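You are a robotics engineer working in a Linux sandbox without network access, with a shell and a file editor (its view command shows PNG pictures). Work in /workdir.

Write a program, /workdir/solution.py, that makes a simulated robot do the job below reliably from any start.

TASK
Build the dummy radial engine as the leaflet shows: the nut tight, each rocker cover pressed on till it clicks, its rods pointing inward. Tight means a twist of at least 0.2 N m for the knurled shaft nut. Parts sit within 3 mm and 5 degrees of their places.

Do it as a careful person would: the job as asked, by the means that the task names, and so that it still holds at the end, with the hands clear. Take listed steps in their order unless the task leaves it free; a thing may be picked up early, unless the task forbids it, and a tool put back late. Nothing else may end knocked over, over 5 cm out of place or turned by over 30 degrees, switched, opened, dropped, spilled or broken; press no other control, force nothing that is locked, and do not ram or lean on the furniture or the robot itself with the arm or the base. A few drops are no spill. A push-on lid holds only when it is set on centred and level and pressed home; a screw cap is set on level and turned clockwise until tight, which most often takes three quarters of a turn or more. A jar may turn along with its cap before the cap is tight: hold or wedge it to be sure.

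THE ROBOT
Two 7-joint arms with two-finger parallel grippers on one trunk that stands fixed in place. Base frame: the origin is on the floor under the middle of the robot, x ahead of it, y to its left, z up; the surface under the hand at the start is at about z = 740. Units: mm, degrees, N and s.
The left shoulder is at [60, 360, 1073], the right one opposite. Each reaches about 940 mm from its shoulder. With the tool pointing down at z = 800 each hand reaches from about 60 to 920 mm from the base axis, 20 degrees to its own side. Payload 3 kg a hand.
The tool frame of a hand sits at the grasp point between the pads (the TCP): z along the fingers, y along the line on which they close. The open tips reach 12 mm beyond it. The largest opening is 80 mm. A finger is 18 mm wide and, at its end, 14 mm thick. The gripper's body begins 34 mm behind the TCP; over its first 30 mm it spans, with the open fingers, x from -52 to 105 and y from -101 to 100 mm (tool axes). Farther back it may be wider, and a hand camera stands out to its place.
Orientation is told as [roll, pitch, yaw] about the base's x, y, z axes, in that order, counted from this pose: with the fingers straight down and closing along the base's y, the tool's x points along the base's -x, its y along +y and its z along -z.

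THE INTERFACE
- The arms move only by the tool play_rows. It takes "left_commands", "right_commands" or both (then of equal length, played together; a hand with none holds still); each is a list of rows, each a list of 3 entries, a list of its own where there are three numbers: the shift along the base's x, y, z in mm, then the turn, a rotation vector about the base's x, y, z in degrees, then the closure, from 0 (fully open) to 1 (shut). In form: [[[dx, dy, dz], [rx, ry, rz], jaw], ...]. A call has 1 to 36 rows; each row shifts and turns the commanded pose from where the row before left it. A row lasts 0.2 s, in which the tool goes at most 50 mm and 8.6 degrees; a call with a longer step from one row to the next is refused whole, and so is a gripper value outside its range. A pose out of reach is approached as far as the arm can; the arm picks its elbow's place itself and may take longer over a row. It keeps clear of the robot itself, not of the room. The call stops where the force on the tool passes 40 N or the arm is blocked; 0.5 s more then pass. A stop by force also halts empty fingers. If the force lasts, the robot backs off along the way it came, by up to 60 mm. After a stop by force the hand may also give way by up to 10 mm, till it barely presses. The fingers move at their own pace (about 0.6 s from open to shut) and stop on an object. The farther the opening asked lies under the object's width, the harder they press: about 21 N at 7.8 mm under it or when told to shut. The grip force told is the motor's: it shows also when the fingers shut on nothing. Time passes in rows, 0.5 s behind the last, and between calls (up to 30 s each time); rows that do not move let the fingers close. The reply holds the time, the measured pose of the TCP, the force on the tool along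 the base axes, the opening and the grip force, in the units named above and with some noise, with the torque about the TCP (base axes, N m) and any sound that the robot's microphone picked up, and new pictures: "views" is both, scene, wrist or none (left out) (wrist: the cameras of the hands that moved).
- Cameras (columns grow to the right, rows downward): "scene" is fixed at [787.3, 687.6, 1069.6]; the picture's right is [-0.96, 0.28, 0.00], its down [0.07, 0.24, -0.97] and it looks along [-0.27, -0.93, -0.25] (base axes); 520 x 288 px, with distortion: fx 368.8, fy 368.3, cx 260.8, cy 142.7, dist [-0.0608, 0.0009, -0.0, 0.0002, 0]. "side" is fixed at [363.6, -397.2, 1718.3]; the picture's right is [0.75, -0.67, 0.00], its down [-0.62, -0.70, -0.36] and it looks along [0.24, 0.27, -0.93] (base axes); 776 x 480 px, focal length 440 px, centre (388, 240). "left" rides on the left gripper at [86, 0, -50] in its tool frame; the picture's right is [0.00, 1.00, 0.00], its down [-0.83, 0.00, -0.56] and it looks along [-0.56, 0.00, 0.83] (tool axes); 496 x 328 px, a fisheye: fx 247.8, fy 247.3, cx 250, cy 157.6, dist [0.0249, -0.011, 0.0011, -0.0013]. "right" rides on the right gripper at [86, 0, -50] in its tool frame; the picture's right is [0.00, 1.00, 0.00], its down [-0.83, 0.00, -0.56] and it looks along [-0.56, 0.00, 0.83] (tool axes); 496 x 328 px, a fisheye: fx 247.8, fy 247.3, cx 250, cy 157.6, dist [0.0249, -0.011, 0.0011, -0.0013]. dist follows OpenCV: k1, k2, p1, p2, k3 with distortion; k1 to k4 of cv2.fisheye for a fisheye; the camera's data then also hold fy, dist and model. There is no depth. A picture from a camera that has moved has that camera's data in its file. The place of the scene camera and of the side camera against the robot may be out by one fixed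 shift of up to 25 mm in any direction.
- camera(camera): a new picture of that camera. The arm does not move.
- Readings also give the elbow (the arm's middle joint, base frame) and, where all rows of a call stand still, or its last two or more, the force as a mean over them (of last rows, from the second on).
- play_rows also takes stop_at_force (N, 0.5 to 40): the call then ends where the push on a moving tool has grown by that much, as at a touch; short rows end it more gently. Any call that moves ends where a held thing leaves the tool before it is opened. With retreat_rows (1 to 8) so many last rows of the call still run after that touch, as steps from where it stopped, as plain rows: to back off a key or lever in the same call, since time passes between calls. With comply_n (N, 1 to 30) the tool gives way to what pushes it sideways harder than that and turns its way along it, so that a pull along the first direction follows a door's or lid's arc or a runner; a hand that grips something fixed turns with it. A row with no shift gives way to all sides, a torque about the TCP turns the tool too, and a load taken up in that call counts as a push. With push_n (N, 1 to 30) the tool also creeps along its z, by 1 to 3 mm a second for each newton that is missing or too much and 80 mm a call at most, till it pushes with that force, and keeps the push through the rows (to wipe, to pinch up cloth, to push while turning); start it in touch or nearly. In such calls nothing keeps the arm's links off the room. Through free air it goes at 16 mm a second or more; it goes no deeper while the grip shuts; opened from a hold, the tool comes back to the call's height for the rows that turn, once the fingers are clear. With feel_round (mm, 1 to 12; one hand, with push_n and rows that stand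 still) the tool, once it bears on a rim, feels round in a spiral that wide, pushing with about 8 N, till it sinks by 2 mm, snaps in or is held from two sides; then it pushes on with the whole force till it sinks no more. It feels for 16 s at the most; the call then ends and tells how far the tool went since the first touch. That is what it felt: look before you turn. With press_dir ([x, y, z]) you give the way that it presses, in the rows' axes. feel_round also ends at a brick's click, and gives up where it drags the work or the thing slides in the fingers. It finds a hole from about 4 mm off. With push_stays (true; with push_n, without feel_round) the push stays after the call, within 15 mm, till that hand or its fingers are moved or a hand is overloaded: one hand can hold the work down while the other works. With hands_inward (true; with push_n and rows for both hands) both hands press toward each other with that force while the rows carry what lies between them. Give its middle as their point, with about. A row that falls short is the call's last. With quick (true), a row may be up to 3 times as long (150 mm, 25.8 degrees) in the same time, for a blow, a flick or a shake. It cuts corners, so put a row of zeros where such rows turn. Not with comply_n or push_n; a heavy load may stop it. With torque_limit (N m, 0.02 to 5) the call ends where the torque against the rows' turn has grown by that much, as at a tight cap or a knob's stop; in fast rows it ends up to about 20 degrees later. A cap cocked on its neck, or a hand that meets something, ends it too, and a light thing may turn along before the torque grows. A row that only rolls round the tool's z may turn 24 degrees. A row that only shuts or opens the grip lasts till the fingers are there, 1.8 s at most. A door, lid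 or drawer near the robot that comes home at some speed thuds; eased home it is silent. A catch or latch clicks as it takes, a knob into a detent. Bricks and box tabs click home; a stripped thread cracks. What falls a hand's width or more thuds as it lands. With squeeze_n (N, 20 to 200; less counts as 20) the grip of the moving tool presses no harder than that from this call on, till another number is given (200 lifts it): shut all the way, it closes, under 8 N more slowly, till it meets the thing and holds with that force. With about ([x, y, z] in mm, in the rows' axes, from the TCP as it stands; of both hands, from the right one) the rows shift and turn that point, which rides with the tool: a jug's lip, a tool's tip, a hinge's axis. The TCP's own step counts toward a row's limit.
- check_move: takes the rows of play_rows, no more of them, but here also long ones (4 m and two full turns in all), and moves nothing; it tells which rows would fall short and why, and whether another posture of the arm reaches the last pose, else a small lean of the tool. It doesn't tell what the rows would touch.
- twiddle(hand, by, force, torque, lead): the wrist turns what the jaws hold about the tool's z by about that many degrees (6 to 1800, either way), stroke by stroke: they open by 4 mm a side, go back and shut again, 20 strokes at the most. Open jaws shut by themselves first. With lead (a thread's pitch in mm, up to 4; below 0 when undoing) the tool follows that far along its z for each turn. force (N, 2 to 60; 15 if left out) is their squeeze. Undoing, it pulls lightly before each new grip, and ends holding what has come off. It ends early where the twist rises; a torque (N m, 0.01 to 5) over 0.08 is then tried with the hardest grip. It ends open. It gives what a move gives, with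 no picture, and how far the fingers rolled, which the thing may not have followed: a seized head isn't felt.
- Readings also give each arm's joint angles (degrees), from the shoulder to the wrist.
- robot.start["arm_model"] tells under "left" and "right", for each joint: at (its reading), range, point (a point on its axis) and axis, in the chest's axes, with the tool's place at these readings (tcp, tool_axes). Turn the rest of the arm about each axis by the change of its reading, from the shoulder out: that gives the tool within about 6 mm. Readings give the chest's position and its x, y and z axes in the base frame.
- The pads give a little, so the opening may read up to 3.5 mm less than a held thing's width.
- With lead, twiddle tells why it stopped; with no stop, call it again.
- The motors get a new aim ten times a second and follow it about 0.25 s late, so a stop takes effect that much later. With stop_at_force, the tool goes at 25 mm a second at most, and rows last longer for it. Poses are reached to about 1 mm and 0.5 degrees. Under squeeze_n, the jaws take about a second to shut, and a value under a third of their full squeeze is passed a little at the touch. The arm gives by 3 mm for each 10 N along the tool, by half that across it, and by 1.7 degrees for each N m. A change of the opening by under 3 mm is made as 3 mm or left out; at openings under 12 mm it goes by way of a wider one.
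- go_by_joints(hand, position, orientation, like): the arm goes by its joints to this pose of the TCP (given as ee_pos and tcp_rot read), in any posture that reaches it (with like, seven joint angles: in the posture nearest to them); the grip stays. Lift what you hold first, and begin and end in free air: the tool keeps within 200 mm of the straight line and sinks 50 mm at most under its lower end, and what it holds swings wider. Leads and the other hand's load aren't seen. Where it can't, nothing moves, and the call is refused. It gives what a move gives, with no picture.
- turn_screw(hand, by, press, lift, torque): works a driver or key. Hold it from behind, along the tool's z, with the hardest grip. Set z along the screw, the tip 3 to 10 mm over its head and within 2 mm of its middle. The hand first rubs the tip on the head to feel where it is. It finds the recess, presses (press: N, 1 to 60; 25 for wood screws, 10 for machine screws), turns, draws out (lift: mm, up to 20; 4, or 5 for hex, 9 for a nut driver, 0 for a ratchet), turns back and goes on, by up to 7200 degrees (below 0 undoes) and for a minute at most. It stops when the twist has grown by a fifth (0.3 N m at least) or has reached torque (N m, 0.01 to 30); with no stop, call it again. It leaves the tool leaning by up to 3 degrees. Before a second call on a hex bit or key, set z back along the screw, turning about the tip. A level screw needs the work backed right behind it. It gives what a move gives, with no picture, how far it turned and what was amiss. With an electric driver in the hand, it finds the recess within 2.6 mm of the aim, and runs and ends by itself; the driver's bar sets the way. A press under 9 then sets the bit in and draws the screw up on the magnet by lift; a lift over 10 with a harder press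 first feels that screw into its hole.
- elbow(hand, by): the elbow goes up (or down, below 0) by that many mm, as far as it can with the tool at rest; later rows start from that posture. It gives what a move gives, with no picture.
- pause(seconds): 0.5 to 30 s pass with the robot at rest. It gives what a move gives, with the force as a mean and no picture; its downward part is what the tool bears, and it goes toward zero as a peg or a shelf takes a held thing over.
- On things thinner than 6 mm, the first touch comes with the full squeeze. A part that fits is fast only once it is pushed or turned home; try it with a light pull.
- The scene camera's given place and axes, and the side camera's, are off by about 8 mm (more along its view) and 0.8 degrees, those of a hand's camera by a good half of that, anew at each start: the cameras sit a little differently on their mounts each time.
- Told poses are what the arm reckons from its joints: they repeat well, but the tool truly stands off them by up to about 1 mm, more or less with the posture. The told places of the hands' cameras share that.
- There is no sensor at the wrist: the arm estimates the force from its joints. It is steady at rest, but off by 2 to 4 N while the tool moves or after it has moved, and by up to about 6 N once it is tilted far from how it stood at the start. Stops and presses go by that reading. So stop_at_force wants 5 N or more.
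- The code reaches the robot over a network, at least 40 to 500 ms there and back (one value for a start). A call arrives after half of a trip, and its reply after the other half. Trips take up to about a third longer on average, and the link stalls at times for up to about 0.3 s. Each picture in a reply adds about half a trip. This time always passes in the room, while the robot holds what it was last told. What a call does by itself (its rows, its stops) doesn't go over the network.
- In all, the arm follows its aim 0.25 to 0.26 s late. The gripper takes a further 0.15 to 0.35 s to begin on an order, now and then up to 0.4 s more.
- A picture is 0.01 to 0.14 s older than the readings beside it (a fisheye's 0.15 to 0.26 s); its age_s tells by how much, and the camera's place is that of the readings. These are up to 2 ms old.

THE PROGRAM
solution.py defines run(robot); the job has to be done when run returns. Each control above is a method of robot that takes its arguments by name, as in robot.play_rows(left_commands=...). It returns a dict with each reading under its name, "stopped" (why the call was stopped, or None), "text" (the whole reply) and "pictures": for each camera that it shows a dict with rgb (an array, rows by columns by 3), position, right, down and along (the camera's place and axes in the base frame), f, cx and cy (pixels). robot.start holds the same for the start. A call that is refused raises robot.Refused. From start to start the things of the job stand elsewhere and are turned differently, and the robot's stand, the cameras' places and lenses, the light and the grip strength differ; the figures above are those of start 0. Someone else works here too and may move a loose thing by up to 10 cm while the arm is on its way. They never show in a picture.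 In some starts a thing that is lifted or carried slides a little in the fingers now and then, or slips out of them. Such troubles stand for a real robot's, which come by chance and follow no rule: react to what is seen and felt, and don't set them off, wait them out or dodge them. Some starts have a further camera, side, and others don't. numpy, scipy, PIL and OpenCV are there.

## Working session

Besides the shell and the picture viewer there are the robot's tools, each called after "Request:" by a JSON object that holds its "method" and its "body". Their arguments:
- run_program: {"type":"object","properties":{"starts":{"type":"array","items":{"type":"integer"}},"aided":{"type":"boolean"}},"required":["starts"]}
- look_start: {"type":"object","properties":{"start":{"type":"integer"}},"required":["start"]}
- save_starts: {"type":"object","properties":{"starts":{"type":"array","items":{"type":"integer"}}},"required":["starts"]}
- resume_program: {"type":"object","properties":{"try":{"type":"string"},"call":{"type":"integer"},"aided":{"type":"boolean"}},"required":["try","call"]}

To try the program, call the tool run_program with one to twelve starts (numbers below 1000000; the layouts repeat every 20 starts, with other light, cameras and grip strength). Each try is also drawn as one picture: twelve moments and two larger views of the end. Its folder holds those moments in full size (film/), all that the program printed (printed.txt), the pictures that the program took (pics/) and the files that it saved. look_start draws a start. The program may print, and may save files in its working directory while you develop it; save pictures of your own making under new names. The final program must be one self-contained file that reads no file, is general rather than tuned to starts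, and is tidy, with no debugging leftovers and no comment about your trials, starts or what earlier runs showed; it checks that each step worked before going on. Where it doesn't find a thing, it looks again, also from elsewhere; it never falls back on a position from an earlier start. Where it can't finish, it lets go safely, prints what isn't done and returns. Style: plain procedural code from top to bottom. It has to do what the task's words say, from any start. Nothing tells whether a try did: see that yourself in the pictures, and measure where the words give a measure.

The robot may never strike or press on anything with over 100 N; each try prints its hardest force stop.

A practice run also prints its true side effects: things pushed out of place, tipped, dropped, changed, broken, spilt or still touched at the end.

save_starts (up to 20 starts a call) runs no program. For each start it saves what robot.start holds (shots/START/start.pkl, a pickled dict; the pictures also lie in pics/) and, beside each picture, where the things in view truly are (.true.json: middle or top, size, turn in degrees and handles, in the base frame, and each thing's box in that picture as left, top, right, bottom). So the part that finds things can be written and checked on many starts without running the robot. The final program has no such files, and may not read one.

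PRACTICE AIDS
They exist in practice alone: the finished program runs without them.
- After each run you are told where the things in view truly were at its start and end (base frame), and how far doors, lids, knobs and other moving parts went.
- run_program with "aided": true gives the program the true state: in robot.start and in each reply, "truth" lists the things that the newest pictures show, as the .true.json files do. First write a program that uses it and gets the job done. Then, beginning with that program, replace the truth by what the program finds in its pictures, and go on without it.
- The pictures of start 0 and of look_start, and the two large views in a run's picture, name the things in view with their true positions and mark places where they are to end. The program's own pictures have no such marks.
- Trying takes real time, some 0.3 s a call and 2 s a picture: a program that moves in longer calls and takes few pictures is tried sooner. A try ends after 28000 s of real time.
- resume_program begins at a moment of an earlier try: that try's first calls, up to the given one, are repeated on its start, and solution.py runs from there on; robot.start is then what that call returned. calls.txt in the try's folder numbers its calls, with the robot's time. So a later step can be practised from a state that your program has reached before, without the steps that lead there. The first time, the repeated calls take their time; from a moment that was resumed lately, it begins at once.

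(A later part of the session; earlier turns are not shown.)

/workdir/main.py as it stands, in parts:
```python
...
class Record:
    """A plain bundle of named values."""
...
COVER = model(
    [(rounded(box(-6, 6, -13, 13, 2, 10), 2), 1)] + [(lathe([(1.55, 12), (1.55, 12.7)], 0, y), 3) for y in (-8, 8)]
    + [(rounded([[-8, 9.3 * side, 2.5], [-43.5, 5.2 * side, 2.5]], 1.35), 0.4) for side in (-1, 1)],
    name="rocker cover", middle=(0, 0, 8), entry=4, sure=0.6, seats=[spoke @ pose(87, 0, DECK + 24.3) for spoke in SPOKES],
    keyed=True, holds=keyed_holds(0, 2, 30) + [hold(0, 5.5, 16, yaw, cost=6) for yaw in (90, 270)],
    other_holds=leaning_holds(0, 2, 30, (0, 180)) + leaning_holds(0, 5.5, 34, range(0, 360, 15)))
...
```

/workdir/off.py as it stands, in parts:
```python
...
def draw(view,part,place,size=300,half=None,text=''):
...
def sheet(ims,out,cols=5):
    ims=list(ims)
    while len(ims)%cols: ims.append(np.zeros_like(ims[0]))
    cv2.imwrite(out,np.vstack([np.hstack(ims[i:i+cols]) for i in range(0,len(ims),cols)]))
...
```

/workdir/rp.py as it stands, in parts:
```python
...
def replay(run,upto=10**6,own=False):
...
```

View /workdir/runs/019_start19/film.png

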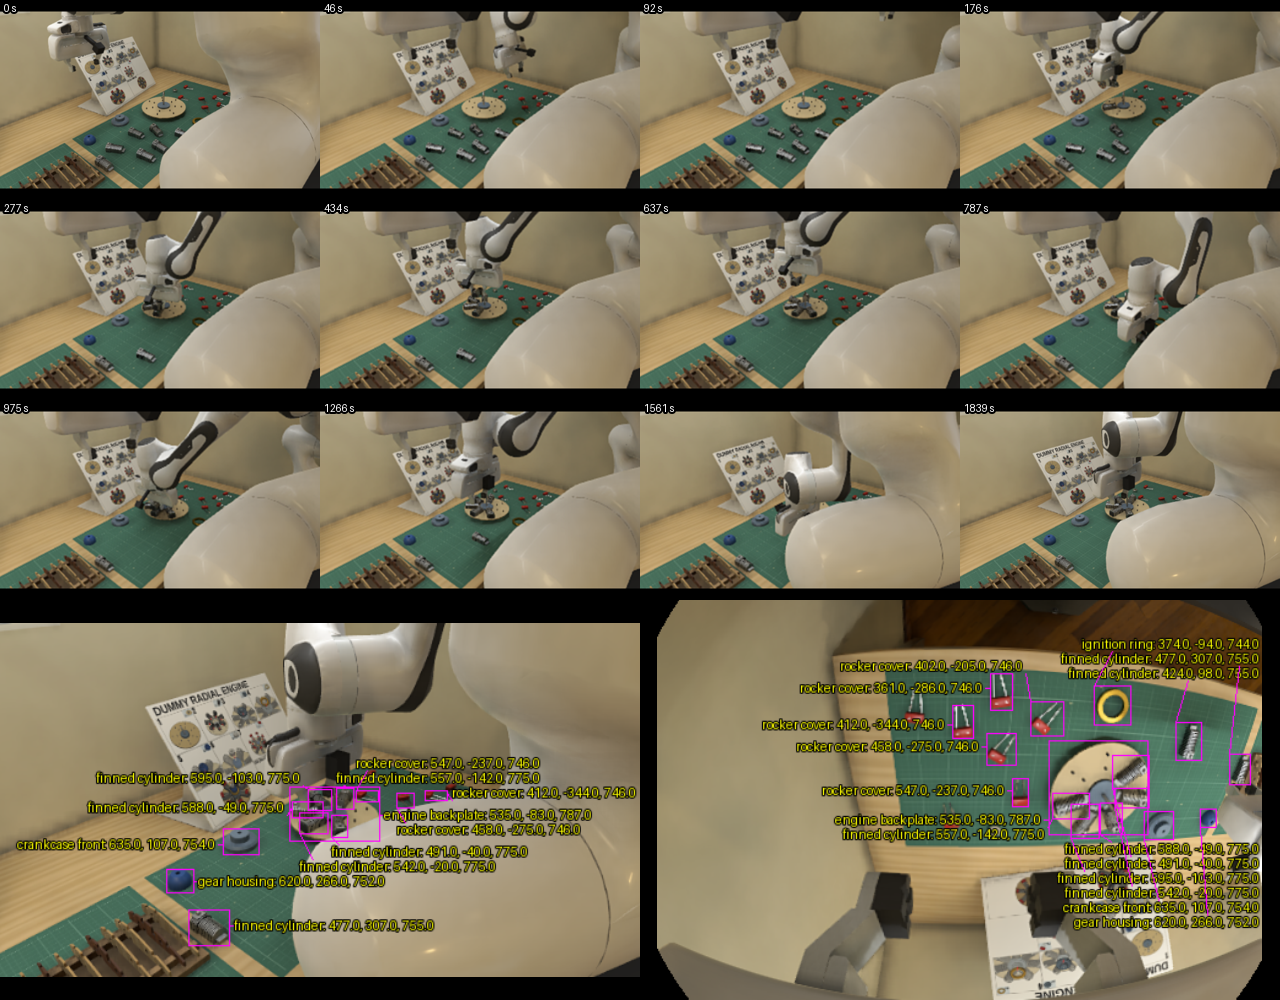

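```bash
cd /workdir && for s in 19 3 5 0; do echo start $s; grep -B2 "fit engine" runs/019_start$s/log.txt | grep -E "fit (cyl|crank|ign|gear|shaft|rocker)" | cut -c7-75 | awk '{$1=$1};1' | sed 's/ at.*//' | paste - - - | cut -c1-220; done
```

```text
start 19
cylinder q 0.79 [ 0.03 -0.11 -0.27 0.03 -1.78 0.12]	cylinder q 0.77 [ 0.63 -0.17 -0.22 0.11 -1.85 0.2 ]	cylinder q 0.73 [ 0.94 -0.67 0.24 -0.07 -1.65 -0.01]
cylinder q 0.78 [ 0.36 0.49 -0.84 0.04 -1.62 0.12]	cylinder q 0.75 [ 1.08 0.19 0.35 0.02 -0.06 0.1 ]	cylinder q 0.45 [-4.82 -0.19 5.1 -0.88 0.08 -0.04]
cylinder q 0.65 [ 1.78 0.26 6.73 -0.11 -9.86 -0.03]	cylinder q 0.72 [ 0.3 0.02 4.04 0.75 -6.76 -0.33]	cylinder q 0.71 [ 0.99 0.71 -0.28 0.21 -1.7 -0.02]
cylinder q 0.73 [-0.02 -0.51 4.89 -0.44 -6.78 0.53]	cylinder q 0.74 [ 1.39 0.3 2.15 0.58 -5.09 -0.33]	cylinder q 0.71 [ 0.56 0.23 0.01 -0.04 -1.25 0.01]
cylinder q 0.70 [ 0.6 -0.07 4.31 -0.37 -6.61 0.65]	cylinder q 0.73 [ 2.21 0.07 4.12 1.15 -6.87 -0.44]	cylinder q 0.75 [ 0.99 0.1 -0.38 -0.05 -1.99 0.35]
cylinder q 0.68 [ 0.28 0.07 5.11 -0.45 -6.34 0.23]	cylinder q 0.69 [ 2.64 -0.34 3.86 0.62 -6.95 -0.81]	cylinder q 0.72 [ 0.27 0.76 -0.15 0. -1.31 -0.01]
cylinder q 0.79 [ 0.85 -0.29 -2.06 0.15 -4.92 -0.01]	cylinder q 0.74 [ 0.11 0.06 -0.41 0.05 -1.68 0. ]	cylinder q 0.65 [ 0.49 0.57 -0.19 0.3 -1.78 0.44]
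cylinder q 0.71 [ 0.71 -0.05 0.26 -0.01 -1.7 0.17]	cylinder q 0.66 [ 0.15 0.47 4.09 0.26 -6.84 0.42]	cylinder q 0.74 [ 1.63 0.04 2.31 0.12 -5.37 -0.1 ]
cylinder q 0.72 [ 1.09 0.35 -2.29 0.15 -1.88 0.11]	cylinder q 0.24 [ 0.03 -2.13 1.4 0.26 2.03 -0.14]	cylinder q 0.52 [-0.9 -0.79 11.58 -1.32 -9.35 0.56]
cylinder q 0.30 [ 3.06 0.54 3.44 -0.04 0.84 -0.04]	cylinder q 0.82 [ 2.76 0.39 6.06 0.87 -9.2 -0.88]	cylinder q 0.67 [ 0.83 0.61 -0.61 0.08 -1.8 -0.26]
cylinder q 0.68 [ 0.23 -0.06 4.94 -0.11 -6.54 0.47]	cylinder q 0.67 [ 2.75 -0.08 4.61 -0.25 -6.76 -0.23]	cylinder q 0.69 [ 0.83 0.76 0.16 -0.02 -1.18 -0.09]
cylinder q 0.68 [ 0.39 -0.31 4.62 -0.45 -7.01 0.31]	cylinder q 0.73 [ 2.48 -0.03 3.61 0.71 -6.85 -0.12]	cylinder q 0.69 [-0.02 0.43 0.14 -0.13 0.13 -0.27]
cylinder q 0.70 [ 0.72 0.06 4.46 0.55 -6.69 0.89]	cylinder q 0.71 [ 1.94 0.16 4.38 -0.26 -5.46 0.56]	cylinder q 0.71 [ 0.54 0.27 -2.5 -0.07 -1. 0.08]
cylinder q 0.68 [ 0.89 -0.08 6.18 0.54 -6.79 0.11]	cylinder q 0.69 [ 1.46 0.28 2.26 0.33 -6.22 0.36]	cylinder q 0.69 [ 0.12 0.19 0.99 -0.14 0.12 -0.07]
cylinder q 0.59 [ 0.61 0.49 3.62 0.08 -5.88 -0.28]	cylinder q 0.56 [ 1.46 -0.63 5.38 0.75 -6.44 0.51]	cylinder q 0.74 [ 0.41 0. 0.41 -0.08 0.15 -0.05]
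cylinder q 0.69 [ 0.2 0.34 4.11 0.18 -6.75 0.38]	cylinder q 0.31 [ 0.42 0.59 0.83 0.13 -1.67 0.04]	cylinder q 0.70 [ 2.46 -0.02 5.5 0.01 -8.43 -0.36]
cylinder q 0.65 [ 0.68 0.52 0.46 -0.03 -1.67 -0.26]	cylinder q 0.74 [ 0.09 -0.09 2.83 0.77 -6.1 0.45]	cylinder q 0.76 [ 2.25 0.16 4.73 -0. -7.02 -0.17]
cylinder q 0.65 [ 1.25 0.38 -0.15 0.14 -2.29 -0.1 ]	cylinder q 0.32 [ 1.68 0.17 3.43 -0.51 -2.21 0.16]	cylinder q 0.67 [ 2.01 0.45 8.37 1.09 -8.99 0.42]
cylinder q 0.31 [-0.48 0.35 3.62 0.28 1.08 0.52]	cylinder q 0.73 [ 0.18 -0.14 6.79 -1.42 -8.66 0.43]	cylinder q 0.70 [ 1.81 0.31 0.85 -0.15 -0.04 0.14]
cylinder q 0.47 [-0.59 -0.16 5.51 0.33 -6.01 0.18]	cylinder q 0.74 [-0.59 -0.09 5.46 0.21 -8.72 -0.17]	cylinder q 0.72 [ 1.39 0.1 3.88 0.36 -6.03 -0.12]
cylinder q 0.69 [0.49 0.36 0.62 0.11 0.12 0.06]	cylinder q 0.69 [ 0.77 0.09 3.86 0.12 -6.7 0.09]	cylinder q 0.31 [-0.17 0.06 1.41 0.49 -0.84 -0. ]
cylinder q 0.68 [ 2.05 0.1 6.12 1. -7.91 0.09]	cylinder q 0.67 [ 0.74 0.68 0.08 -0.06 -2.02 -0.06]	cylinder q 0.73 [ 0.4 -0.13 4.31 -0.08 -6.15 0.56]
cylinder q 0.31 [ 2.88 0.08 1.41 0.19 -3.94 -0.29]	cylinder q 0.71 [ 2.59 0.19 5.82 0.44 -7.09 -0.33]	cylinder q 0.68 [ 0.95 0.42 -0.05 -0.05 -1.19 -0.01]
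cylinder q 0.73 [ 0.1 -0.12 4.4 -0.01 -6.69 0.63]	cylinder q 0.73 [ 2.49 0.12 4.51 0.2 -7.15 -0.48]	cylinder q 0.73 [ 0.31 -1.38 0.04 -0.23 0.14 -0.74]
cylinder q 0.55 [-0.53 0.62 5.31 0.68 -4.19 0.34]	cylinder q 0.69 [ 1.26 0.53 4.81 0.63 -9.29 0.55]	cylinder q 0.31 [ 2.25 0.18 2.23 -0.09 -2.6 -0.4 ]
cylinder q 0.49 [ 2.47 0.28 6.41 0.6 -10.88 -0.65]	cylinder q 0.67 [-0.35 -1.07 -0.1 -0.8 -0.51 0.1 ]	cylinder q 0.51 [-0.65 -0.31 5.31 0.29 -3.74 0.43]
cylinder q 0.67 [ 1.94 -0.02 5.02 0.73 -9.72 -0.32]	cylinder q 0.34 [ 2.47 0.13 2.21 -0.35 -3.43 0.37]	cylinder q 0.63 [ 2.88 0.18 6.24 0.04 -12.27 -0.54]
cylinder q 0.68 [-0.39 -1.13 0.16 -0.48 -0.08 -0.28]	cylinder q 0.31 [ 2.65 0.36 2.18 0.06 -4.79 -0.71]	cylinder q 0.65 [ 2.03 0.18 6.14 0.6 -10. -0.12]
cylinder q 0.25 [ 1.41 0.22 4.22 -0.92 -0.57 0.3 ]	cylinder q 0.58 [ 3.03 0.43 6.92 0.95 -18.14 -0.34]	cylinder q 0.69 [-0.36 -1.49 0.51 -0.48 0.23 -0.68]
cylinder q 0.54 [ 1.13 1.18 5.93 1.04 -6.49 0.53]	cylinder q 0.67 [ 2.27 1.37 5.66 1.43 -9.75 0.22]	cylinder q 0.30 [ 1.15 0.05 3.21 -0.37 -6.16 -0.05]
cylinder q 0.65 [ 2.17 -0.2 7.66 -0.43 -15.22 0.26]	cylinder q 0.56 [ 0.07 -0.54 -5.55 0.71 2.56 -0.14]	cylinder q 0.58 [ 0.25 -0.14 2.75 -0.08 -6.76 -0.45]
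cylinder q 0.64 [ 1.74 0.15 2.71 1.53 -7.17 0.04]	cylinder q 0.69 [-0.49 -1.01 0.05 -0.35 0.27 0.26]	cylinder q 0.27 [-0.75 -0.96 4.53 0.15 -2.27 0.11]
cylinder q 0.52 [ 2.99 -0.26 9.86 0.23 -13.65 0.06]	cylinder q 0.41 [ 1.61 -0.35 0.71 0.43 -9.01 -1.33]	cylinder q 0.66 [-1.02 -0.14 6.17 0.65 -5.32 0.23]
cylinder q 0.68 [-0.69 -1.05 -4.37 -0.09 -0.34 0.02]	cylinder q 0.71 [ 1.14 0.53 1.59 0.32 -6.07 -0.03]	cylinder q 0.65 [ 2.44 -0.23 3.38 -1. -6.87 -0.04]
cylinder q 0.70 [-0.9 -1.09 -1.05 -0.15 -0.02 -0.08]	cylinder q 0.61 [ 1.53 -0.01 5.33 -0.97 -6.89 -0.78]	cylinder q 0.29 [ 2.04 0.4 1.51 -0.21 -1.02 0.49]
cylinder q 0.64 [ 3.8 0.44 3.96 1.67 -17.35 -0.73]	cylinder q 0.67 [-0.43 -1.16 -4.66 0.74 1.07 -0.15]	cylinder q 0.57 [-0.34 0.56 3.86 1.75 -6.73 1.1 ]
cylinder q 0.63 [ 3.08 0.21 2.55 1.09 -7.26 -0.94]	cylinder q 0.71 [-0.39 -1.16 0.25 -0.27 0.32 -0.1 ]	cylinder q 0.55 [ 0.05 -0.08 4.83 -0.21 -5.14 0.67]
cylinder q 0.29 [ 3.99 -0.2 4.34 -0.59 -2.76 -0.09]	cylinder q 0.66 [ 4.9 -0.26 6.76 -0.35 -17.27 0.18]	
start 3
cylinder q 0.73 [ 1. 0.62 0.47 -0.23 0.65 0.54]	cylinder q 0.67 [ 0.72 0.01 0.69 0.07 0.57 -0.17]	cylinder q 0.71 [1.25 0.94 0.47 0.09 0.51 0.16]
cylinder q 0.69 [ 1.02 0.3 0.62 0.16 0.51 -0.21]	cylinder q 0.26 [-0.99 -0.37 1.84 -1.49 -3. -0.53]	cylinder q 0.70 [ 0.64 0.07 6.89 -1.92 -8.73 0.18]
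cylinder q 0.35 [ 1.87 -0.04 2.76 0.11 3.73 -0.38]	cylinder q 0.64 [ 2.07 -0.16 4.23 0.69 -16.37 -0.34]	cylinder q 0.65 [ 1.74 -0.21 -3.13 0.12 -0.11 -0.15]
cylinder q 0.28 [-1.08 0.03 2.24 -0.71 -1.27 -0.05]	cylinder q 0.53 [ -0.19 0.02 6.79 0.4 -10.73 0.45]	cylinder q 0.61 [ 2.11 0.05 5.01 -1.08 -2.31 -0.47]
cylinder q 0.64 [ 1.21 -0.21 -0.13 0.07 -1.91 -0.01]	cylinder q 0.33 [ 0.95 -0.15 2.82 -0.47 -5.35 0.12]	cylinder q 0.64 [ 0.73 0.02 7.15 -0.33 -8.17 -0.66]
cylinder q 0.60 [ 1.01 0.49 4.22 0.59 -4.27 -0.53]	cylinder q 0.65 [ 0.61 -0.15 -0.44 0.12 -0.73 -0.09]	cylinder q 0.25 [-2.15 1.26 -1.26 0.35 -1.82 0.3 ]
cylinder q 0.52 [ 1.11 0.13 10.54 0.58 -11.26 0.14]	cylinder q 0.66 [ 0.33 -0.44 -0.05 -0.2 0.52 -0.11]	cylinder q 0.67 [ 0.67 0.37 5.05 1. -6.67 0.48]
cylinder q 0.56 [ 1.17 -0.2 2.94 -0.5 -3.12 -0.42]	cylinder q 0.70 [ 1.24 -0.14 -0.3 -0.06 -1.44 0.24]	cylinder q 0.28 [ 0.3 0.24 2.4 0.14 -2.66 -0.19]
cylinder q 0.67 [ 0.43 0.22 6.29 -0.04 -8.05 0.23]	cylinder q 0.61 [ 1.14 -0.07 4.05 -0.31 -3.02 -0.11]	cylinder q 0.70 [ 0.59 0.48 -3.26 0.1 0.1 0.21]
cylinder q 0.63 [ 0.3 -0.08 4.57 -0.05 -6.36 0.64]	cylinder q 0.25 [-0.6 0.78 4.55 0.62 0.56 0.26]	cylinder q 0.67 [ 4.63 0.07 8.25 1.51 -16.6 0.12]
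cylinder q 0.69 [ 1.89 0.51 0.63 -0.02 0.38 0.04]	cylinder q 0.30 [-1.46 -0.68 -0.62 0.36 -5.37 0.08]	cylinder q 0.68 [-0.03 -0.2 5.19 -0.09 -8.61 0.15]
cylinder q 0.71 [ 1.39 0.02 4.64 0.82 -6.54 -0.8 ]	cylinder q 0.70 [ 1.15 0.6 -0.18 0.22 0.43 -0.02]	cylinder q 0.61 [ 0.29 0.18 5.1 -0.23 -6.53 0.05]
cylinder q 0.71 [ 1.2 -0.25 2.24 0.7 -7.03 -0.58]	cylinder q 0.66 [ 1.71 0.61 0.35 0.01 0.38 -0.29]	cylinder q 0.26 [-5.39 0.82 -2.05 0.24 -2.71 0.49]
cylinder q 0.69 [-0.58 -0.33 5.07 0.02 -8.02 0.46]	cylinder q 0.68 [ 1.51 0.34 4.33 -0.18 -6.24 0.34]	cylinder q 0.72 [ 1.27 0.46 -3.04 0. 1.37 0.11]
cylinder q 0.27 [ 0.65 0.38 2.43 -1.25 -5.55 -0.33]	cylinder q 0.68 [ 0.19 0.43 7.39 1.02 -8.41 0.58]	cylinder q 0.26 [ 0.38 0.07 1.26 0.36 -0.99 0.4 ]
cylinder q 0.68 [ 2.95 -0.4 4. -0.41 -16.89 1.16]	cylinder q 0.36 [-3.93 2.75 4.93 0.28 -1.72 -0.07]	cylinder q 0.66 [ 0.9 -0.01 -8.68 2.75 -0.42 0.85]
cylinder q 0.29 [-3.79 -0.37 4.87 1.54 1.18 0.29]	cylinder q 0.36 [ 2.99 1. 4.49 0.79 -17.84 0.56]	cylinder q 0.20 [-4.87 2.19 -0.22 0.69 1.69 -0.68]
cylinder q 0.46 [ 4.28 0.3 4.68 1.32 -14.54 -0.38]	cylinder q 0.72 [ 0.56 -0.21 0.37 -0.07 0.22 -0.22]	cylinder q 0.35 [ 0.07 0.23 5.66 -0.41 -1.47 -0.7 ]
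cylinder q 0.63 [ 0.55 0.02 5.08 -0.54 -7.76 0.23]	cylinder q 0.59 [ 1.7 -0.06 3.94 0.89 -4.71 -0.27]	cylinder q 0.61 [ 0.84 0.1 -0.4 0.07 -1.85 -0.11]
cylinder q 0.22 [3.44 0.12 2.15 1.21 5.16 0.13]	cylinder q 0.47 [ 0.3 -0.04 9.95 -0.15 -9.73 0.38]	cylinder q 0.39 [-0.18 -0.22 0.02 1.12 -7.03 -0.46]
cylinder q 0.64 [ 2.2 -0.14 5.2 -0.69 -12.07 0.76]	cylinder q 0.69 [0.85 0.07 0.8 0.15 0.26 0.24]	cylinder q 0.62 [ 0.42 -0.2 3.5 -0.19 -6.74 0.05]
cylinder q 0.37 [ 0.47 -0.04 2.7 -0.46 3.95 -0.16]	cylinder q 0.61 [ 3.65 0.34 4.88 0.73 -15.28 -1.98]	cylinder q 0.67 [ 1.46 0.18 0.18 0.04 -1.83 -0.02]
cylinder q 0.29 [-0.1 -0.47 2.28 -0.94 0.51 -0.65]	cylinder q 0.55 [ 0.14 -0.55 5.24 -1.29 -7.34 0.17]	cylinder q 0.63 [ 1.07 0.5 5. 0.96 -4.19 -0.32]
cylinder q 0.66 [ 1.82 0.45 -0.19 -0.23 -1.87 0.27]	cylinder q 0.63 [ 0.59 -0.06 5.52 -0.95 -6.75 -0.26]	cylinder q 0.66 [ 1.2 0.33 4.4 1. -6.52 0.42]
cylinder q 0.70 [ 0.84 0.62 -0.31 -0.05 -1.35 0.18]	cylinder q 0.23 [-0.75 0.38 0.2 0.21 -3.11 0.4 ]	cylinder q 0.68 [ 1.11 0.36 5.83 2.4 -8.14 0.75]
cylinder q 0.64 [ 1.21 -0.07 2.37 -0.12 -5.17 -0.39]	cylinder q 0.72 [ 0.78 0.16 0.14 -0.17 0.4 -0.1 ]	cylinder q 0.33 [-3.38 1.06 -1.88 0.29 -3.39 -0.66]
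cylinder q 0.68 [ 0.49 0.02 5.18 0.03 -8.43 0.61]	cylinder q 0.31 [-3.31 -1.57 1.43 0.83 5.1 -0.19]	cylinder q 0.67 [ 1.51 -0.55 6.25 -0.18 -3.15 -0.21]
start 5
cylinder q 0.71 [ 0.98 0.35 0.47 -0.24 0.2 -0.15]	cylinder q 0.76 [ 0.39 0.09 0.54 -0.27 -0.14 -0.02]	cylinder q 0.70 [ 1.05 0.33 -0.14 0.14 -1.45 -0.17]
cylinder q 0.69 [ 0.76 -0.74 0.56 -0.11 -1.5 -0.41]	cylinder q 0.74 [ 1.23 0.04 0.36 -0.25 -1.3 0.08]	cylinder q 0.65 [ 1.73 -0.54 -0.45 -0.09 -2.76 -0.35]
cylinder q 0.73 [ 0.74 -0.34 0.45 0.12 0.59 -0.18]	crankcase front q 0.86 [-0.73 -0.57 -0.25 -0.04 0.15 0. ]	ignition ring q 0.87 [ 0.84 0.5 -0.01 -0.05 -0.16 -0. ]
gear housing q 0.91 [ 0.19 0.66 -0.13 0.01 0.39 0. ]	shaft nut q 0.89 [ 1.57 0.34 -0.25 -0.22 -1.78 -0. ]	rocker cover q 0.78 [ 0.49 0.47 0.41 0.15 -0.18 0.1 ]
rocker cover q 0.80 [-2.25 0.26 -0.48 -0.08 1.61 -0.03]	rocker cover q 0.81 [ 0.83 0.37 0.85 -0.49 -0.27 0.61]	rocker cover q 0.78 [ 0.01 -0.31 -0.03 -0.65 -2.31 -0.97]
rocker cover q 0.85 [ 1.59 0.47 0.01 0.45 -0.96 -0.03]	rocker cover q 0.82 [ 0.09 -0.43 -0.3 0.35 0.81 -0.62]	rocker cover q 0.77 [ 0.64 -1.46 -0.23 -0.21 -0.61 -0.05]
start 0
cylinder q 0.73 [ 0.27 -0.64 0.92 0.11 0.04 -0.18]	cylinder q 0.81 [-0.26 -1.04 0.53 -0.18 0.38 0.16]	cylinder q 0.67 [ 0.53 0.54 0.7 -0.14 1.15 -0. ]
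cylinder q 0.64 [ 0.33 -0.2 0.15 0.06 -0.02 -0.03]	cylinder q 0.66 [ 0.95 -0.52 0.1 0.29 0.18 0.01]	cylinder q 0.68 [ 0.85 0.3 0.33 0.28 0.23 -0.01]
cylinder q 0.73 [-0.2 0.25 0.29 0.41 -0.02 0.26]	cylinder q 0.61 [0.02 0.54 0.19 0.06 0.26 0.19]	crankcase front q 0.84 [1.54 1.04 0.11 0.3 0.05 0. ]
ignition ring q 0.81 [ 0.41 -0.54 -0.44 -0.09 -0.17 0. ]	gear housing q 0.92 [ 1.39 0.97 -0.43 -0.11 0.37 0. ]	shaft nut q 0.82 [ 0.54 0.12 -0.38 -0.01 -1.37 0. ]
rocker cover q 0.78 [-0.28 -0.77 0.55 -0.19 1.34 -0.14]	rocker cover q 0.75 [-1.12 -0.54 -0.21 -0.12 0.78 -0.17]	rocker cover q 0.81 [ 0.16 -0.35 -0.06 -0.03 -1.28 0.29]
rocker cover q 0.74 [-3.02 -0.46 -1.44 0.06 1.48 0.38]	rocker cover q 0.64 [ 1.02 0.17 0.87 0.08 -0.12 -0.16]	rocker cover q 0.65 [ 1.06 0.15 0.9 0.08 -0.14 -0.19]
rocker cover q 0.84 [ 0.97 0.18 -0.6 -0.65 -1.11 -0.72]	rocker cover q 0.78 [-1.62 0.03 -0.42 -0.01 -0.96 -0.32]	rocker cover q 0.84 [ 0.01 0.52 -0.25 0.37 1.32 -0.85]
rocker cover q 0.75 [-0.26 0.42 0.22 0.17 -0.41 -0.1 ]		
```

```bash
cd /workdir && sed -n 285,425p runs/019_start0/log.txt | cut -c1-150 | awk 'NR<=62 || NR>=125'; sed -n 480,520p runs/019_start0/log.txt | cut -c1-160
```

```text
   fit ignition ring q 0.81 [ 0.41 -0.54 -0.44 -0.09 -0.17  0.  ] at [ 628.19 -130.56  848.26] 54.1
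   fit engine q 0.72 [ 0.42  0.09 -0.91  0.17  0.06  0.07] at [ 627.64 -130.49  739.09] 54.3
#204 459.8 r1 [627.6, -130.8, 863.7] [0.0, -0.1, 54.0] op 57.6 21.1 F [0.8, -0.4, 2.1] T 0.02  
#205 461.1 r2 [626.6, -130.7, 818.8] [0.1, 0.2, 54.1] op 57.6 20.8 F [0.8, -0.7, 0.6] T -0.06  
#206 463.2 r6 [626.9, -130.7, 804.4] [0.1, 0.2, 54.0] op 57.6 21.3 F [1.0, -0.2, 3.0] T 0.04  
ENTER ignition ring True height 7.0 err [-0.23 -0.18 -0.26]
#207 464.2 r1 [626.9, -130.6, 804.6] [0.1, 0.1, 54.0] op 57.6 20.9 F [0.9, -0.2, 3.3] T 0.03  
#208 465.9 r2 [626.9, -130.6, 804.1] [0.1, 0.1, 54.0] op 72.5 0.1 F [1.2, 0.6, 2.8] T 0.0  
#209 467.8 r5 [626.6, -130.5, 849.4] [0.1, 0.1, 54.0] op 72.5 0.0 F [0.8, -0.2, -0.3] T -0.16 PIC 
   fit ignition ring q 0.67 [-0.64 -0.31  1.46 -0.36 -2.86  0.  ] at [ 627.64 -131.22  783.46] 54.3
MOUNTED 9
PLAN gear housing left hold 0 from [708.2  182.13 740.  ] 0 seat 0
#210 470.2 r3 [626.7, -130.3, 914.3] [0.1, 0.1, 54.1] op 72.5 0.0 F [3.2, 1.9, -0.8] T -0.12  
#211 473.4 rJ [330.1, -340.0, 1139.9] [0.2, -0.1, 0.2] op 72.5 0.0 F [1.5, 1.6, 2.0] T -0.1   [4, -55, 0, 153, 0, 81, 4]
#212 476.9 lJ [708.0, 181.9, 914.3] [0.0, 0.2, 0.0] op 53.5 0.0 F [-1.0, -1.0, 1.9] T 0.16   [15, 31, 0, 98, 0, 51, 16]
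#213 479.0 l6 [708.1, 181.8, 828.9] [0.0, 0.2, 0.0] op 57.6 0.0 F [-1.7, -1.5, -0.3] T 0.05 PIC 
   fit gear housing q 0.90 [0.77 0.   0.   0.   0.   0.  ] at [708.98 182.13 740.  ] 0.0
#214 480.4 l1 [709.0, 182.2, 798.2] [0.0, 0.2, 0.0] op 57.6 0.0 F [-0.2, -2.9, -0.5] T 0.16  
#215 483.1 l2 [708.5, 182.0, 753.9] [0.0, 0.2, 0.0] op 57.6 0.0 F [-0.4, -1.2, 1.6] T 0.14  
#216 485.3 l2 [708.4, 182.0, 753.9] [0.0, 0.2, 0.0] op 42.7 21.6 F [-0.4, -1.4, 1.5] T 0.13  
#217 487.4 l6 [708.9, 182.1, 914.1] [0.0, 0.2, 0.0] op 42.7 21.1 F [-0.7, -1.1, 0.8] T 0.27  
#218 490.3 lJ [627.9, -130.8, 914.5] [-0.1, -0.1, 54.1] op 42.7 21.2 F [-0.3, 0.1, 1.4] T 0.13   [42, 46, -2, 72, 1, 62, 94]
#219 492.2 l5 [627.7, -130.2, 863.3] [-0.1, -0.1, 54.1] op 42.7 21.0 F [-0.4, -0.4, 0.7] T -0.09 PIC 
   fit gear housing q 0.92 [ 1.39  0.97 -0.43 -0.11  0.37  0.  ] at [ 627.76 -128.5   848.87] 54.1
   fit engine q 0.70 [-0.25 -0.2  -1.07  0.1   0.09 -0.11] at [ 627.65 -130.81  738.93] 54.1
#220 494.5 l1 [627.8, -132.8, 863.4] [0.0, -0.6, 54.1] op 42.7 21.0 F [-0.3, -1.7, 0.0] T 0.01  
#221 495.6 l1 [627.6, -132.9, 856.7] [0.1, -0.6, 54.1] op 42.7 20.9 F [-0.8, -1.0, 1.6] T 0.24  
#222 497.6 l6 [627.6, -132.6, 841.1] [0.1, -0.6, 54.1] op 42.7 20.5 F [-0.3, -1.1, 1.8] T 0.27  
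ENTER gear housing True height 30.7 err [-0.12 -0.01 -0.05]
#223 499.8 l1 [627.6, -132.8, 810.1] [0.1, -0.6, 54.1] op 42.7 20.3 F [-1.6, 0.0, 3.4] T 0.23  
#224 501.5 l2 [627.4, -132.4, 809.4] [0.1, -0.6, 54.1] op 57.6 0.0 F [-1.6, -0.8, 2.0] T 0.02  
#225 503.3 l5 [627.5, -132.7, 854.6] [0.1, -0.6, 54.1] op 57.6 0.1 F [-1.6, 0.5, 0.5] T 0.06 PIC 
   fit gear housing q 0.69 [-1.25 -0.18  0.81 -0.4  -0.2   0.  ] at [ 627.2  -131.91  796.81] 54.1
MOUNTED 10
PLAN shaft nut right hold 0 from [ 690.66 -487.52  740.  ] -120 seat 1
#226 505.7 l3 [626.7, -132.3, 915.2] [0.1, -0.6, 54.1] op 57.6 0.1 F [-1.0, -1.0, 0.4] T 0.01  
#227 509.6 lJ [329.6, 340.1, 1140.2] [0.0, -0.2, -0.1] op 57.6 0.0 F [-0.9, -0.6, 1.1] T 0.01   [4, -55, 0, 153, 0, 81, 4]
#228 513.1 rJ [690.5, -450.3, 914.7] [-0.2, 0.1, -120.0] op 72.5 0.2 F [1.9, 1.5, 1.4] T 0.05   [14, 28, -24, 107, 15, 49, 102]
#229 515.2 r6 [690.9, -487.4, 829.3] [-0.1, 0.1, -119.9] op 40.6 0.0 F [1.9, 1.8, 0.9] T -0.04 PIC 
   fit shaft nut q 0.79 [ 0.27 -0.15  0.    0.    0.   -0.  ] at [ 690.4  -487.69  740.  ] -120.0
#230 516.6 r1 [690.2, -487.8, 800.1] [-0.2, 0.1, -119.9] op 40.6 0.0 F [1.6, 1.3, 0.3] T -0.04  
#231 519.3 r2 [690.1, -487.9, 754.3] [-0.2, 0.0, -119.9] op 40.6 0.0 F [2.9, 0.6, 0.0] T -0.05  
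#232 521.0 r2 [690.3, -487.6, 754.4] [-0.2, 0.1, -119.9] op 26.2 20.9 F [3.0, 0.8, 0.1] T -0.05  
#233 523.0 r6 [690.6, -450.5, 914.9] [-0.2, 0.0, -119.9] op 26.2 20.8 F [1.8, -1.6, 0.7] T -0.14  
#234 528.7 rJ [627.9, -130.8, 915.0] [0.0, -0.2, 114.1] op 26.2 21.4 F [1.5, -1.9, 0.4] T -0.09   [20, 22, 2, 113, -1, 45, -92]
#235 530.5 r5 [627.8, -131.2, 863.5] [0.0, -0.2, 114.1] op 26.2 21.2 F [1.4, 1.2, 0.4] T -0.09 PIC 
   fit shaft nut q 0.82 [ 0.54  0.12 -0.38 -0.01 -1.37  0.  ] at [ 627.45 -130.71  848.62] 114.1
   fit engine q 0.67 [-0.28  0.49 -0.97 -0.01 -0.12  0.04] at [ 627.09 -130.75  739.03] 54.2
#236 533.0 r1 [627.8, -131.2, 863.4] [-0.1, 1.2, 114.0] op 26.2 21.3 F [0.9, 0.6, 0.2] T -0.12  
#237 534.0 r1 [627.4, -131.0, 856.8] [-0.1, 1.2, 114.1] op 26.2 20.9 F [1.2, -0.4, 0.6] T 0.01  
#238 536.1 r6 [627.3, -130.8, 841.9] [-0.1, 1.1, 114.1] op 25.9 20.5 F [0.6, 1.2, 1.0] T -0.01  
ENTER shaft nut True height 0.0 err [ 0.14  0.2  -0.08]
#239 537.2 r1 [627.3, -130.8, 841.9] [-0.2, 1.2, 114.1] op 25.9 21.5 F [0.7, 0.7, 2.9] T -0.01  
#240 538.9 r2 [627.3, -130.6, 840.7] [0.0, 1.4, 114.1] op 40.8 0.0 F [2.4, 0.7, -0.4] T -0.01  
#241 540.7 r5 [627.0, -130.6, 885.7] [0.0, 1.4, 114.1] op 40.8 0.0 F [0.8, 0.1, 0.1] T -0.26 PIC 
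   fit shaft nut q 0.82 [ 0.56 -0.16 -0.42 -0.16 -1.23 -0.  ] at [ 626.89 -130.31  826.58] 114.2
MOUNTED 11
#242 542.6 r2 [626.9, -130.9, 915.0] [0.0, 1.4, 114.1] op 40.8 0.0 F [0.7, 0.2, 0.1] T -0.1  
#243 544.6 rJ [627.2, -130.7, 915.4] [-0.1, 0.0, 69.9] op 40.8 0.0 F [1.1, -1.7, 1.0] T 0.05   [23, 22, -1, 113, 0, 45, -48]
#244 546.5 r5 [627.4, -130.6, 879.9] [-0.1, 0.0, 70.0] op 43.9 0.0 F [0.4, 0.2, -0.6] T 0.02 PIC 
   fit engine q 0.68 [ 0.2  -0.48 -0.96  0.06  0.21  0.04] at [ 627.6  -130.87  739.04] 54.2
#245 548.9 r1 [628.4, -130.5, 859.5] [-0.1, 0.0, 70.0] op 43.9 0.0 F [0.4, -0.2, 2.7] T -0.02  
#308 679.9 r4 [628.1, -130.4, 914.9] [0.0, -0.1, -37.6] op 43.7 0.1 F [2.9, 0.8, 0.4] T -0.13  
MOUNTED 11
PLAN rocker cover right hold 0 from [ 434.88 -290.01  740.  ] 0 seat -1
#309 687.6 rJ [434.7, -289.5, 915.1] [0.1, 0.0, 180.0] op 43.7 0.2 F [1.7, 0.7, 0.6] T -0.12   [13, -12, -2, 159, -1, 33, -169]
#310 689.6 r6 [434.9, -289.7, 829.3] [0.1, 0.1, 179.9] op 43.7 0.0 F [-0.7, 0.5, 1.3] T -0.2 PIC 
   fit rocker cover q 0.97 [-0.42 -0.37  0.    0.    0.    0.74] at [ 434.47 -290.38  740.  ] 0.6
#311 691.0 r1 [434.2, -289.7, 799.4] [0.1, 0.0, -179.6] op 43.7 0.1 F [2.1, 0.8, 2.7] T 0.03  
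#312 693.7 r2 [434.2, -290.2, 753.7] [0.1, 0.1, -179.5] op 43.7 0.1 F [1.4, 1.4, 3.0] T 0.02  
#313 695.4 r2 [434.2, -290.3, 753.8] [0.1, 0.1, -179.6] op 29.3 21.4 F [1.5, 1.6, 3.1] T 0.01  
#314 697.4 r6 [434.9, -290.1, 915.1] [0.1, 0.0, -179.5] op 29.3 21.3 F [1.4, 1.2, 0.9] T -0.06  
#315 700.6 rJ [714.4, -126.3, 914.9] [-0.1, 0.1, -177.4] op 29.3 21.2 F [3.5, 1.0, 2.6] T 0.02   [18, 35, 2, 92, -1, 53, -162]
#316 702.5 r5 [715.0, -126.2, 863.0] [-0.1, 0.1, -177.4] op 29.3 21.3 F [1.6, 1.0, -0.3] T -0.1 PIC 
   fit rocker cover q 0.78 [-0.28 -0.77  0.55 -0.19  1.34 -0.14] at [ 714.78 -126.96  849.55] 2.5
   fit engine q 0.42 [ 1.22 -0.37 -0.11 -0.14 -0.05 -3.86] at [ 628.61 -130.09  739.89] 50.4
SAY Looking again: the engine is not where it was
#317 705.5 r3 [714.5, -126.3, 915.3] [-0.1, 0.1, -177.5] op 29.3 21.5 F [2.2, 0.5, 1.8] T -0.11  
#318 710.5 rJ [329.7, -339.6, 1140.3] [-0.1, -0.1, 0.4] op 29.3 21.0 F [3.1, 0.5, -0.2] T 0.09   [4, -55, 0, 153, 0, 81, 4]
#361 828.4 r6 [456.5, -4.3, 914.6] [0.2, 0.1, 179.9] op 29.5 21.2 F [0.4, 1.4, -0.4] T 0.06  
#362 830.5 rJ [715.0, -136.6, 914.8] [0.1, 0.0, 175.8] op 29.5 21.3 F [0.7, 2.2, 0.5] T 0.02   [19, 35, 0, 92, 0, 53, -157]
#363 832.4 r5 [714.7, -137.0, 863.4] [0.1, 0.0, 175.8] op 29.5 20.6 F [1.4, 1.5, 1.7] T 0.01 PIC 
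   fit rocker cover q 0.81 [ 0.16 -0.35 -0.06 -0.03 -1.28  0.29] at [ 714.83 -137.39  849.34] -3.9
   fit engine q 0.62 [-0.33 -0.72 -0.29 -0.08  0.12 -0.09] at [ 628.5  -129.68  739.71] 149.8
   fit cylinder q 0.64 [-0.1  -0.28  0.   -0.    0.    0.26] at [ 715.05 -136.8   760.  ] -4.2
#364 835.0 r1 [715.0, -137.0, 863.4] [-0.1, -1.3, 175.3] op 29.5 21.3 F [2.3, 1.5, 0.1] T 0.0  
#365 836.5 r3 [714.9, -136.0, 810.9] [-0.2, -1.2, 175.3] op 29.5 21.0 F [3.1, 1.1, 1.8] T 0.06  
#366 838.6 r6 [715.8, -135.8, 802.7] [-0.3, -1.0, 175.3] op 29.5 21.0 F [-1.0, 1.6, 14.3] T 0.14  
#367 842.3 r14 [715.7, -135.8, 801.7] [0.0, -1.4, 175.3] op 29.5 20.8 F [-3.4, 2.8, 12.9] T 0.09  
#368 845.9 r14 [715.3, -136.1, 797.7] [0.1, -1.1, 175.4] op 29.5 20.9 F [-0.1, 1.0, 3.2] T -0.04   heard: snap
ENTER rocker cover True height -0.7 err [ 0.13  0.37 -0.06]
#369 848.0 r2 [715.2, -136.2, 797.6] [0.1, -1.0, 175.4] op 43.4 0.1 F [1.2, 1.6, 0.0] T 0.02  
#370 849.9 r5 [715.2, -136.0, 842.8] [0.1, -1.0, 175.4] op 43.4 0.0 F [1.4, 0.4, 1.4] T 0.0 PIC 
   fit rocker cover q 0.90 [-0.63  0.33 -1.09  0.22  1.04 -0.72] at [ 714.38 -136.43  783.21] -5.0
MOUNTED 13
PLAN rocker cover right hold 0 from [ 533.42 -274.4   740.  ] 20 seat -1
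#371 852.7 r3 [714.7, -136.5, 915.1] [0.1, -1.0, 175.4] op 43.4 0.1 F [3.1, -0.4, 1.4] T -0.05  
#372 855.1 rJ [533.3, -274.5, 915.7] [0.0, 0.0, -160.2] op 43.4 0.1 F [2.4, 1.2, -0.8] T 0.0   [6, 3, 4, 141, 0, 36, -189]
#373 857.2 r6 [533.2, -274.3, 828.9] [0.0, -0.2, -160.2] op 43.4 0.1 F [0.8, 0.9, 0.8] T 0.01 PIC 
   fit rocker cover q 0.98 [-0.98  0.03  0.    0.    0.    0.63] at [ 532.49 -274.71  740.  ] 20.5
#374 858.6 r1 [532.3, -274.6, 798.8] [0.0, -0.2, -159.7] op 43.4 0.1 F [-0.1, 0.6, 1.7] T 0.1  
#375 861.3 r2 [532.5, -274.4, 754.2] [0.0, -0.1, -159.7] op 43.4 0.1 F [3.2, -0.1, 1.1] T 0.13  
#376 863.4 r2 [532.4, -274.4, 754.2] [0.0, -0.2, -159.7] op 29.5 20.8 F [3.2, -0.3, 1.1] T 0.12  
#377 865.5 r6 [532.6, -275.1, 915.2] [0.0, -0.2, -159.7] op 29.5 21.2 F [2.5, 0.8, 0.6] T -0.02  
#378 873.5 rJ [616.1, -43.6, 915.3] [-0.1, 0.1, -81.5] op 29.5 20.7 F [0.1, 0.1, -0.1] T 0.06   [52, 28, -25, 106, 16, 49, 101]
#379 875.4 r5 [616.0, -43.2, 863.3] [-0.1, 0.1, -81.5] op 29.5 20.6 F [1.5, 2.0, 0.6] T 0.02 PIC 
   fit rocker cover q 0.74 [-3.02 -0.46 -1.44  0.06  1.48  0.38] at [616.87 -46.1  847.86] 98.9
   fit engine q 0.62 [-0.69  0.13 -0.29 -0.05 -0.04  0.45] at [ 629.02 -130.15  739.71] 150.2
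   fit cylinder q 0.66 [ 0.18  0.09  0.    0.   -0.    0.49] at [615.6  -44.03 760.  ] 99.3
#380 878.0 r1 [615.2, -41.8, 863.1] [0.0, 1.6, -81.0] op 29.5 21.0 F [0.9, 0.7, 0.2] T 0.06  
#381 879.5 r3 [615.1, -41.7, 811.8] [0.0, 1.6, -81.0] op 29.5 20.7 F [3.5, 2.3, 1.9] T 0.01  
#382 881.6 r6 [615.8, -41.1, 803.7] [0.2, 1.5, -81.1] op 29.5 20.9 F [-1.8, -1.4, 16.7] T 0.02  
#383 885.3 r14 [616.7, -40.6, 803.6] [0.3, 1.5, -81.3] op 29.5 21.3 F [-2.2, 0.2, 15.0] T -0.08  
#384 889.0 r14 [616.9, -40.6, 803.6] [0.6, 1.5, -81.3] op 29.5 21.0 F [1.3, 1.1, 13.3] T 0.01  
ENTER rocker cover False height 3.8 err [ 2.17  0.94 -0.22]
#385 890.6 r4 [614.3, -41.4, 821.5] [0.2, 1.4, -81.3] op 29.5 21.0 F [2.8, -0.2, 0.8] T -0.06 PIC 
   fit rocker cover q 0.64 [ 1.02  0.17  0.87  0.08 -0.12 -0.16] at [614.88 -42.96 806.86] 98.9
   fit rocker cover q 0.65 [ 1.06  0.15  0.9   0.08 -0.14 -0.19] at [614.89 -42.92 806.89] 98.9
   fit engine q 0.62 [ 0.09  0.49 -0.26 -0.02 -0.11 -0.21] at [ 628.7  -130.53  739.74] 150.0
   fit cylinder q 0.68 [ 0.06  0.11  0.   -0.    0.   -0.05] at [615.62 -44.49 760.  ] 98.5
```

```bash
cd /workdir && cat coll.py; cat tplan.py; cat t.py | head -40; ls runs; du -sh runs
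```

```text
from rp import *
out=[]
for run,upto in (('019_start0',190),('019_start5',185),('019_start19',117),('019_start3',103)):
    r=replay(run,upto,own=True); n_cyl=0
    L=r.log.split('\n'); seats=[]; plate=None; last=None
    order=[int(l.split('seat')[1]) for l in L if l.startswith('PLAN cyl') and 'seat' in l]
    cur=None; k=0; mounted=[]
    events=[]
    for l in L:
        if l.startswith('PLAN'): cur=int(l.split('seat')[1]) if 'cyl' in l and 'seat' in l else None; stop='cyl' not in l
        if l.startswith('#'): n=int(l[1:].split()[0])
        if l.startswith('ENTER cylinder True') and cur not in mounted: mounted=mounted+[cur]
        if l.startswith('   fit'): events.append(list(mounted))
    for (n,v,part,pl,q,free),m in zip(r.fits,events):
        name=getattr(part,'name','engine'); v=Record(**v.__dict__); v.free=free
        if name=='engine' and n>60 and q>.6: plate=pl; out.append(('engine',run,n,v.__dict__,pl,m))
        if name=='cylinder' and q>.55:
            if pl[2,3]<741: out.append(('table',run,n,v.__dict__,pl,m))
            elif pl[2,3]>840: out.append(('hand',run,n,v.__dict__,pl,m))
            elif pl[2,3]<763 : out.append(('engine',run,n,v.__dict__,plate,m))
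    print(run,len(out),mounted)
pickle.dump(out,open('cylviews.pkl','wb'))
from off import *
from multiprocessing import Pool
class R: pass
def mkjob(s):
    F,V,tr=survey_set(s); r=R(); r.start=pickle.load(open(f'shots/{s}/start.pkl','rb'))
    top=overhead(F+V); mat=find_mat(top); L=find_leaflet(top,mat)
    E,q=find_engine(V,mat,PLATE)
    K=find_parts(V,[p for p in KIT for _ in p.seats],E)
    for i in K: i.failures=0; i.view=None
    C=find_clutter(top,mat)
    for i in K: C=C[np.linalg.norm(C[:,:2]-centre_of(i)[:2],axis=1)>60]
    return dict(mat=mat,wall=find_wall(top,mat),L=L,C=C,E=E,K=[(KIT.index(i.part),i.place) for i in K],start={k:v for k,v in r.start.items() if k!='pictures'})
def one(s):
    d=D[s]; r=R(); r.start=d['start']; t=time.time()
    job=Record(arms=[make_arm(r,h) for h in HANDS],mat=d['mat'],wall=d['wall'],fixtures=np.vstack([d['L'],d['C']]),leaflet_foot=d['L'][:,0].min(),plate=d['E'],engine=PLATE,loose=[Record(part=KIT[k],place=p,failures=0) for k,p in d['K']])
    mounted=[(PLATE,np.eye(4))]; out=f'{s} n{len(job.loose)} '; worst=99; prev={}
    def leg(arm,goal):
        nonlocal worst
        for a in job.arms:
            if a is not arm and not a.parked: leg2(a,pose(330,a.side*340,TABLE+400)); a.parked=True
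        leg2(arm,goal); arm.parked=False
    def leg2(arm,goal):
        nonlocal worst
        q=posture(job,arm,goal); pts=obstacles(job)
        for x in np.linspace(arm.angles,q,15):
            T=forward(arm,x)[0]; c=min(clearance(job,pts,T,60),T[2,3]-45-TABLE-94+50); worst=min(worst,c)
        arm.angles=q
    for part in KIT:
        seats=list(part.seats); out+=' '+part.name[:3]+':'
        for n in range(20):
            if not seats: break
            p=plan_mounting(job,part,seats)
            if p:
                leg(p.arm,p.start@p.way.grasp); job.loose.remove(p.item); leg(p.arm,job.plate@p.seat@p.way.grasp)
                seats=[x for x in seats if apart(x,p.seat)>1]; mounted.append((part,p.seat)); job.engine=joined(mounted)
                out+=p.arm.hand[0]+str(part.holds.index(p.way))
            else:
                p=plan_fetching(job,part)
                if not p: out+='STUCK'; break
                leg(p.arm,p.start@p.way.grasp); job.loose.remove(p.item); p.item.place=free_place(job,p.arm,part,p.way,seats); leg(p.arm,p.item.place@p.way.grasp); job.loose.append(p.item)
                out+=f'[{p.arm.hand[0]}{part.other_holds.index(p.way)} {p.start[1,3]-job.wall:.0f}]'
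    return out+f' t{time.time()-t:.0f} path{worst:.0f}'
if __name__=='__main__':
    if not os.path.exists('jobs.pkl'):
        with Pool(2) as p: pickle.dump(p.map(mkjob,range(20)),open('jobs.pkl','wb'))
    D=pickle.load(open('jobs.pkl','rb'))
    with Pool(2) as p:
        for o in p.imap(one,range(20)): print(o,flush=True)
from off import *
from multiprocessing import Pool
def one(s):
    cv2.setNumThreads(1)
    F,V,tr=survey_set(s); t=time.time()
    top=overhead(F+V); mat=find_mat(top); L=find_leaflet(top,mat)
    pl=[x for x in tr if 'backplate' in x['name']][0]['centre']
    K=find_parts(V,KIT,pose(pl[0],pl[1],740)); E,q=find_engine(V,mat,PLATE)
    out=f'{s} L{len(L)//34*8} t{time.time()-t:.0f} E{(E[:2,3]-pl[:2]).round()}{q:.2f}'; ims=[]
    for part,n in zip(KIT,(7,1,1,1,1,7)):
        I=[i for i in K if i.part is part]
        out+=f' {part.name[:3]} '+' '.join('%.2f'%i.quality for i in I[max(0,n-2):n])+'|'+' '.join('%.2f'%i.quality for i in I[n:n+1])+(f'({len(I)})' if len(I)<n else '')
        ims+=[draw(i.view,part,i.place,110,text=f'{s} {i.quality:.2f}') for i in I[n-1:n]]
        for x in tr:
            if x['name'].split()[-1]==part.name.split()[-1]:
                T=pose(*x['centre'][:2],740,x['yaw'])@pose({'cyl':24,'roc':18.5}.get(part.name[:3],0))
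                if not any(apart(T,i.place)<12 and (not part.keyed or abs(between(T,i.place)[5])<8) for i in I[:n]): out+=' MISS'
    return out,ims
with Pool(2) as p: R=p.map(one,range(20))
for o,_ in R: print(o)
sheet([i for _,I in R for i in I],'v/m1.png',12)
002_start0
003_start0
004_start19
004_start4
004_start6
005_start6
006_start0
006_start1
006_start2
006_start3
006_start4
006_start5
006_start6
006_start7
006_start8
006_start9
007_start10
007_start11
007_start12
007_start13
007_start14
007_start15
007_start16
007_start17
007_start18
007_start19
008_start19
009_start19
010_start19
011_start19
012_start19
013_start19
014_start19
015_start1
015_start10
015_start11
015_start12
015_start13
015_start14
015_start2
015_start3
015_start5
015_start7
015_start8
015_start9
016_start19
017_start19
018_start0
018_start19
018_start3
018_start5
019_start0
019_start19
019_start3
019_start5
1.1G	runs
```

```bash
cd /workdir && export OMP_NUM_THREADS=1 OPENBLAS_NUM_THREADS=1 && cat > coll2.py <<'E'
from rp import *
from multiprocessing import Pool
def one(run):
    r=replay(run,own=True); out=[]
    for n,v,part,pl,q,free in r.fits:
        v=Record(**v.__dict__); v.free=free
        out.append((getattr(part,'name','engine'),run,n,v.__dict__,pl,q))
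    return out
with Pool(2) as p: R=p.map(one,['019_start0','019_start5'])
pickle.dump(R[0]+R[1],open('allfits.pkl','wb'))
A=R[0]+R[1]
H=[a for a in A if a[0]=='rocker cover' and a[4][2,3]>840]
print(len(H))
sheet([draw(Record(**a[3]),COVER,a[4],420,text=f'{a[1]} {a[2]} {a[5]:.2f}') for a in H[::3][:6]],'v/m1.png',3)
E
time python3 coll2.py
```

```text
15
real	0m51.740s
user	1m30.081s
sys	0m4.501s
```

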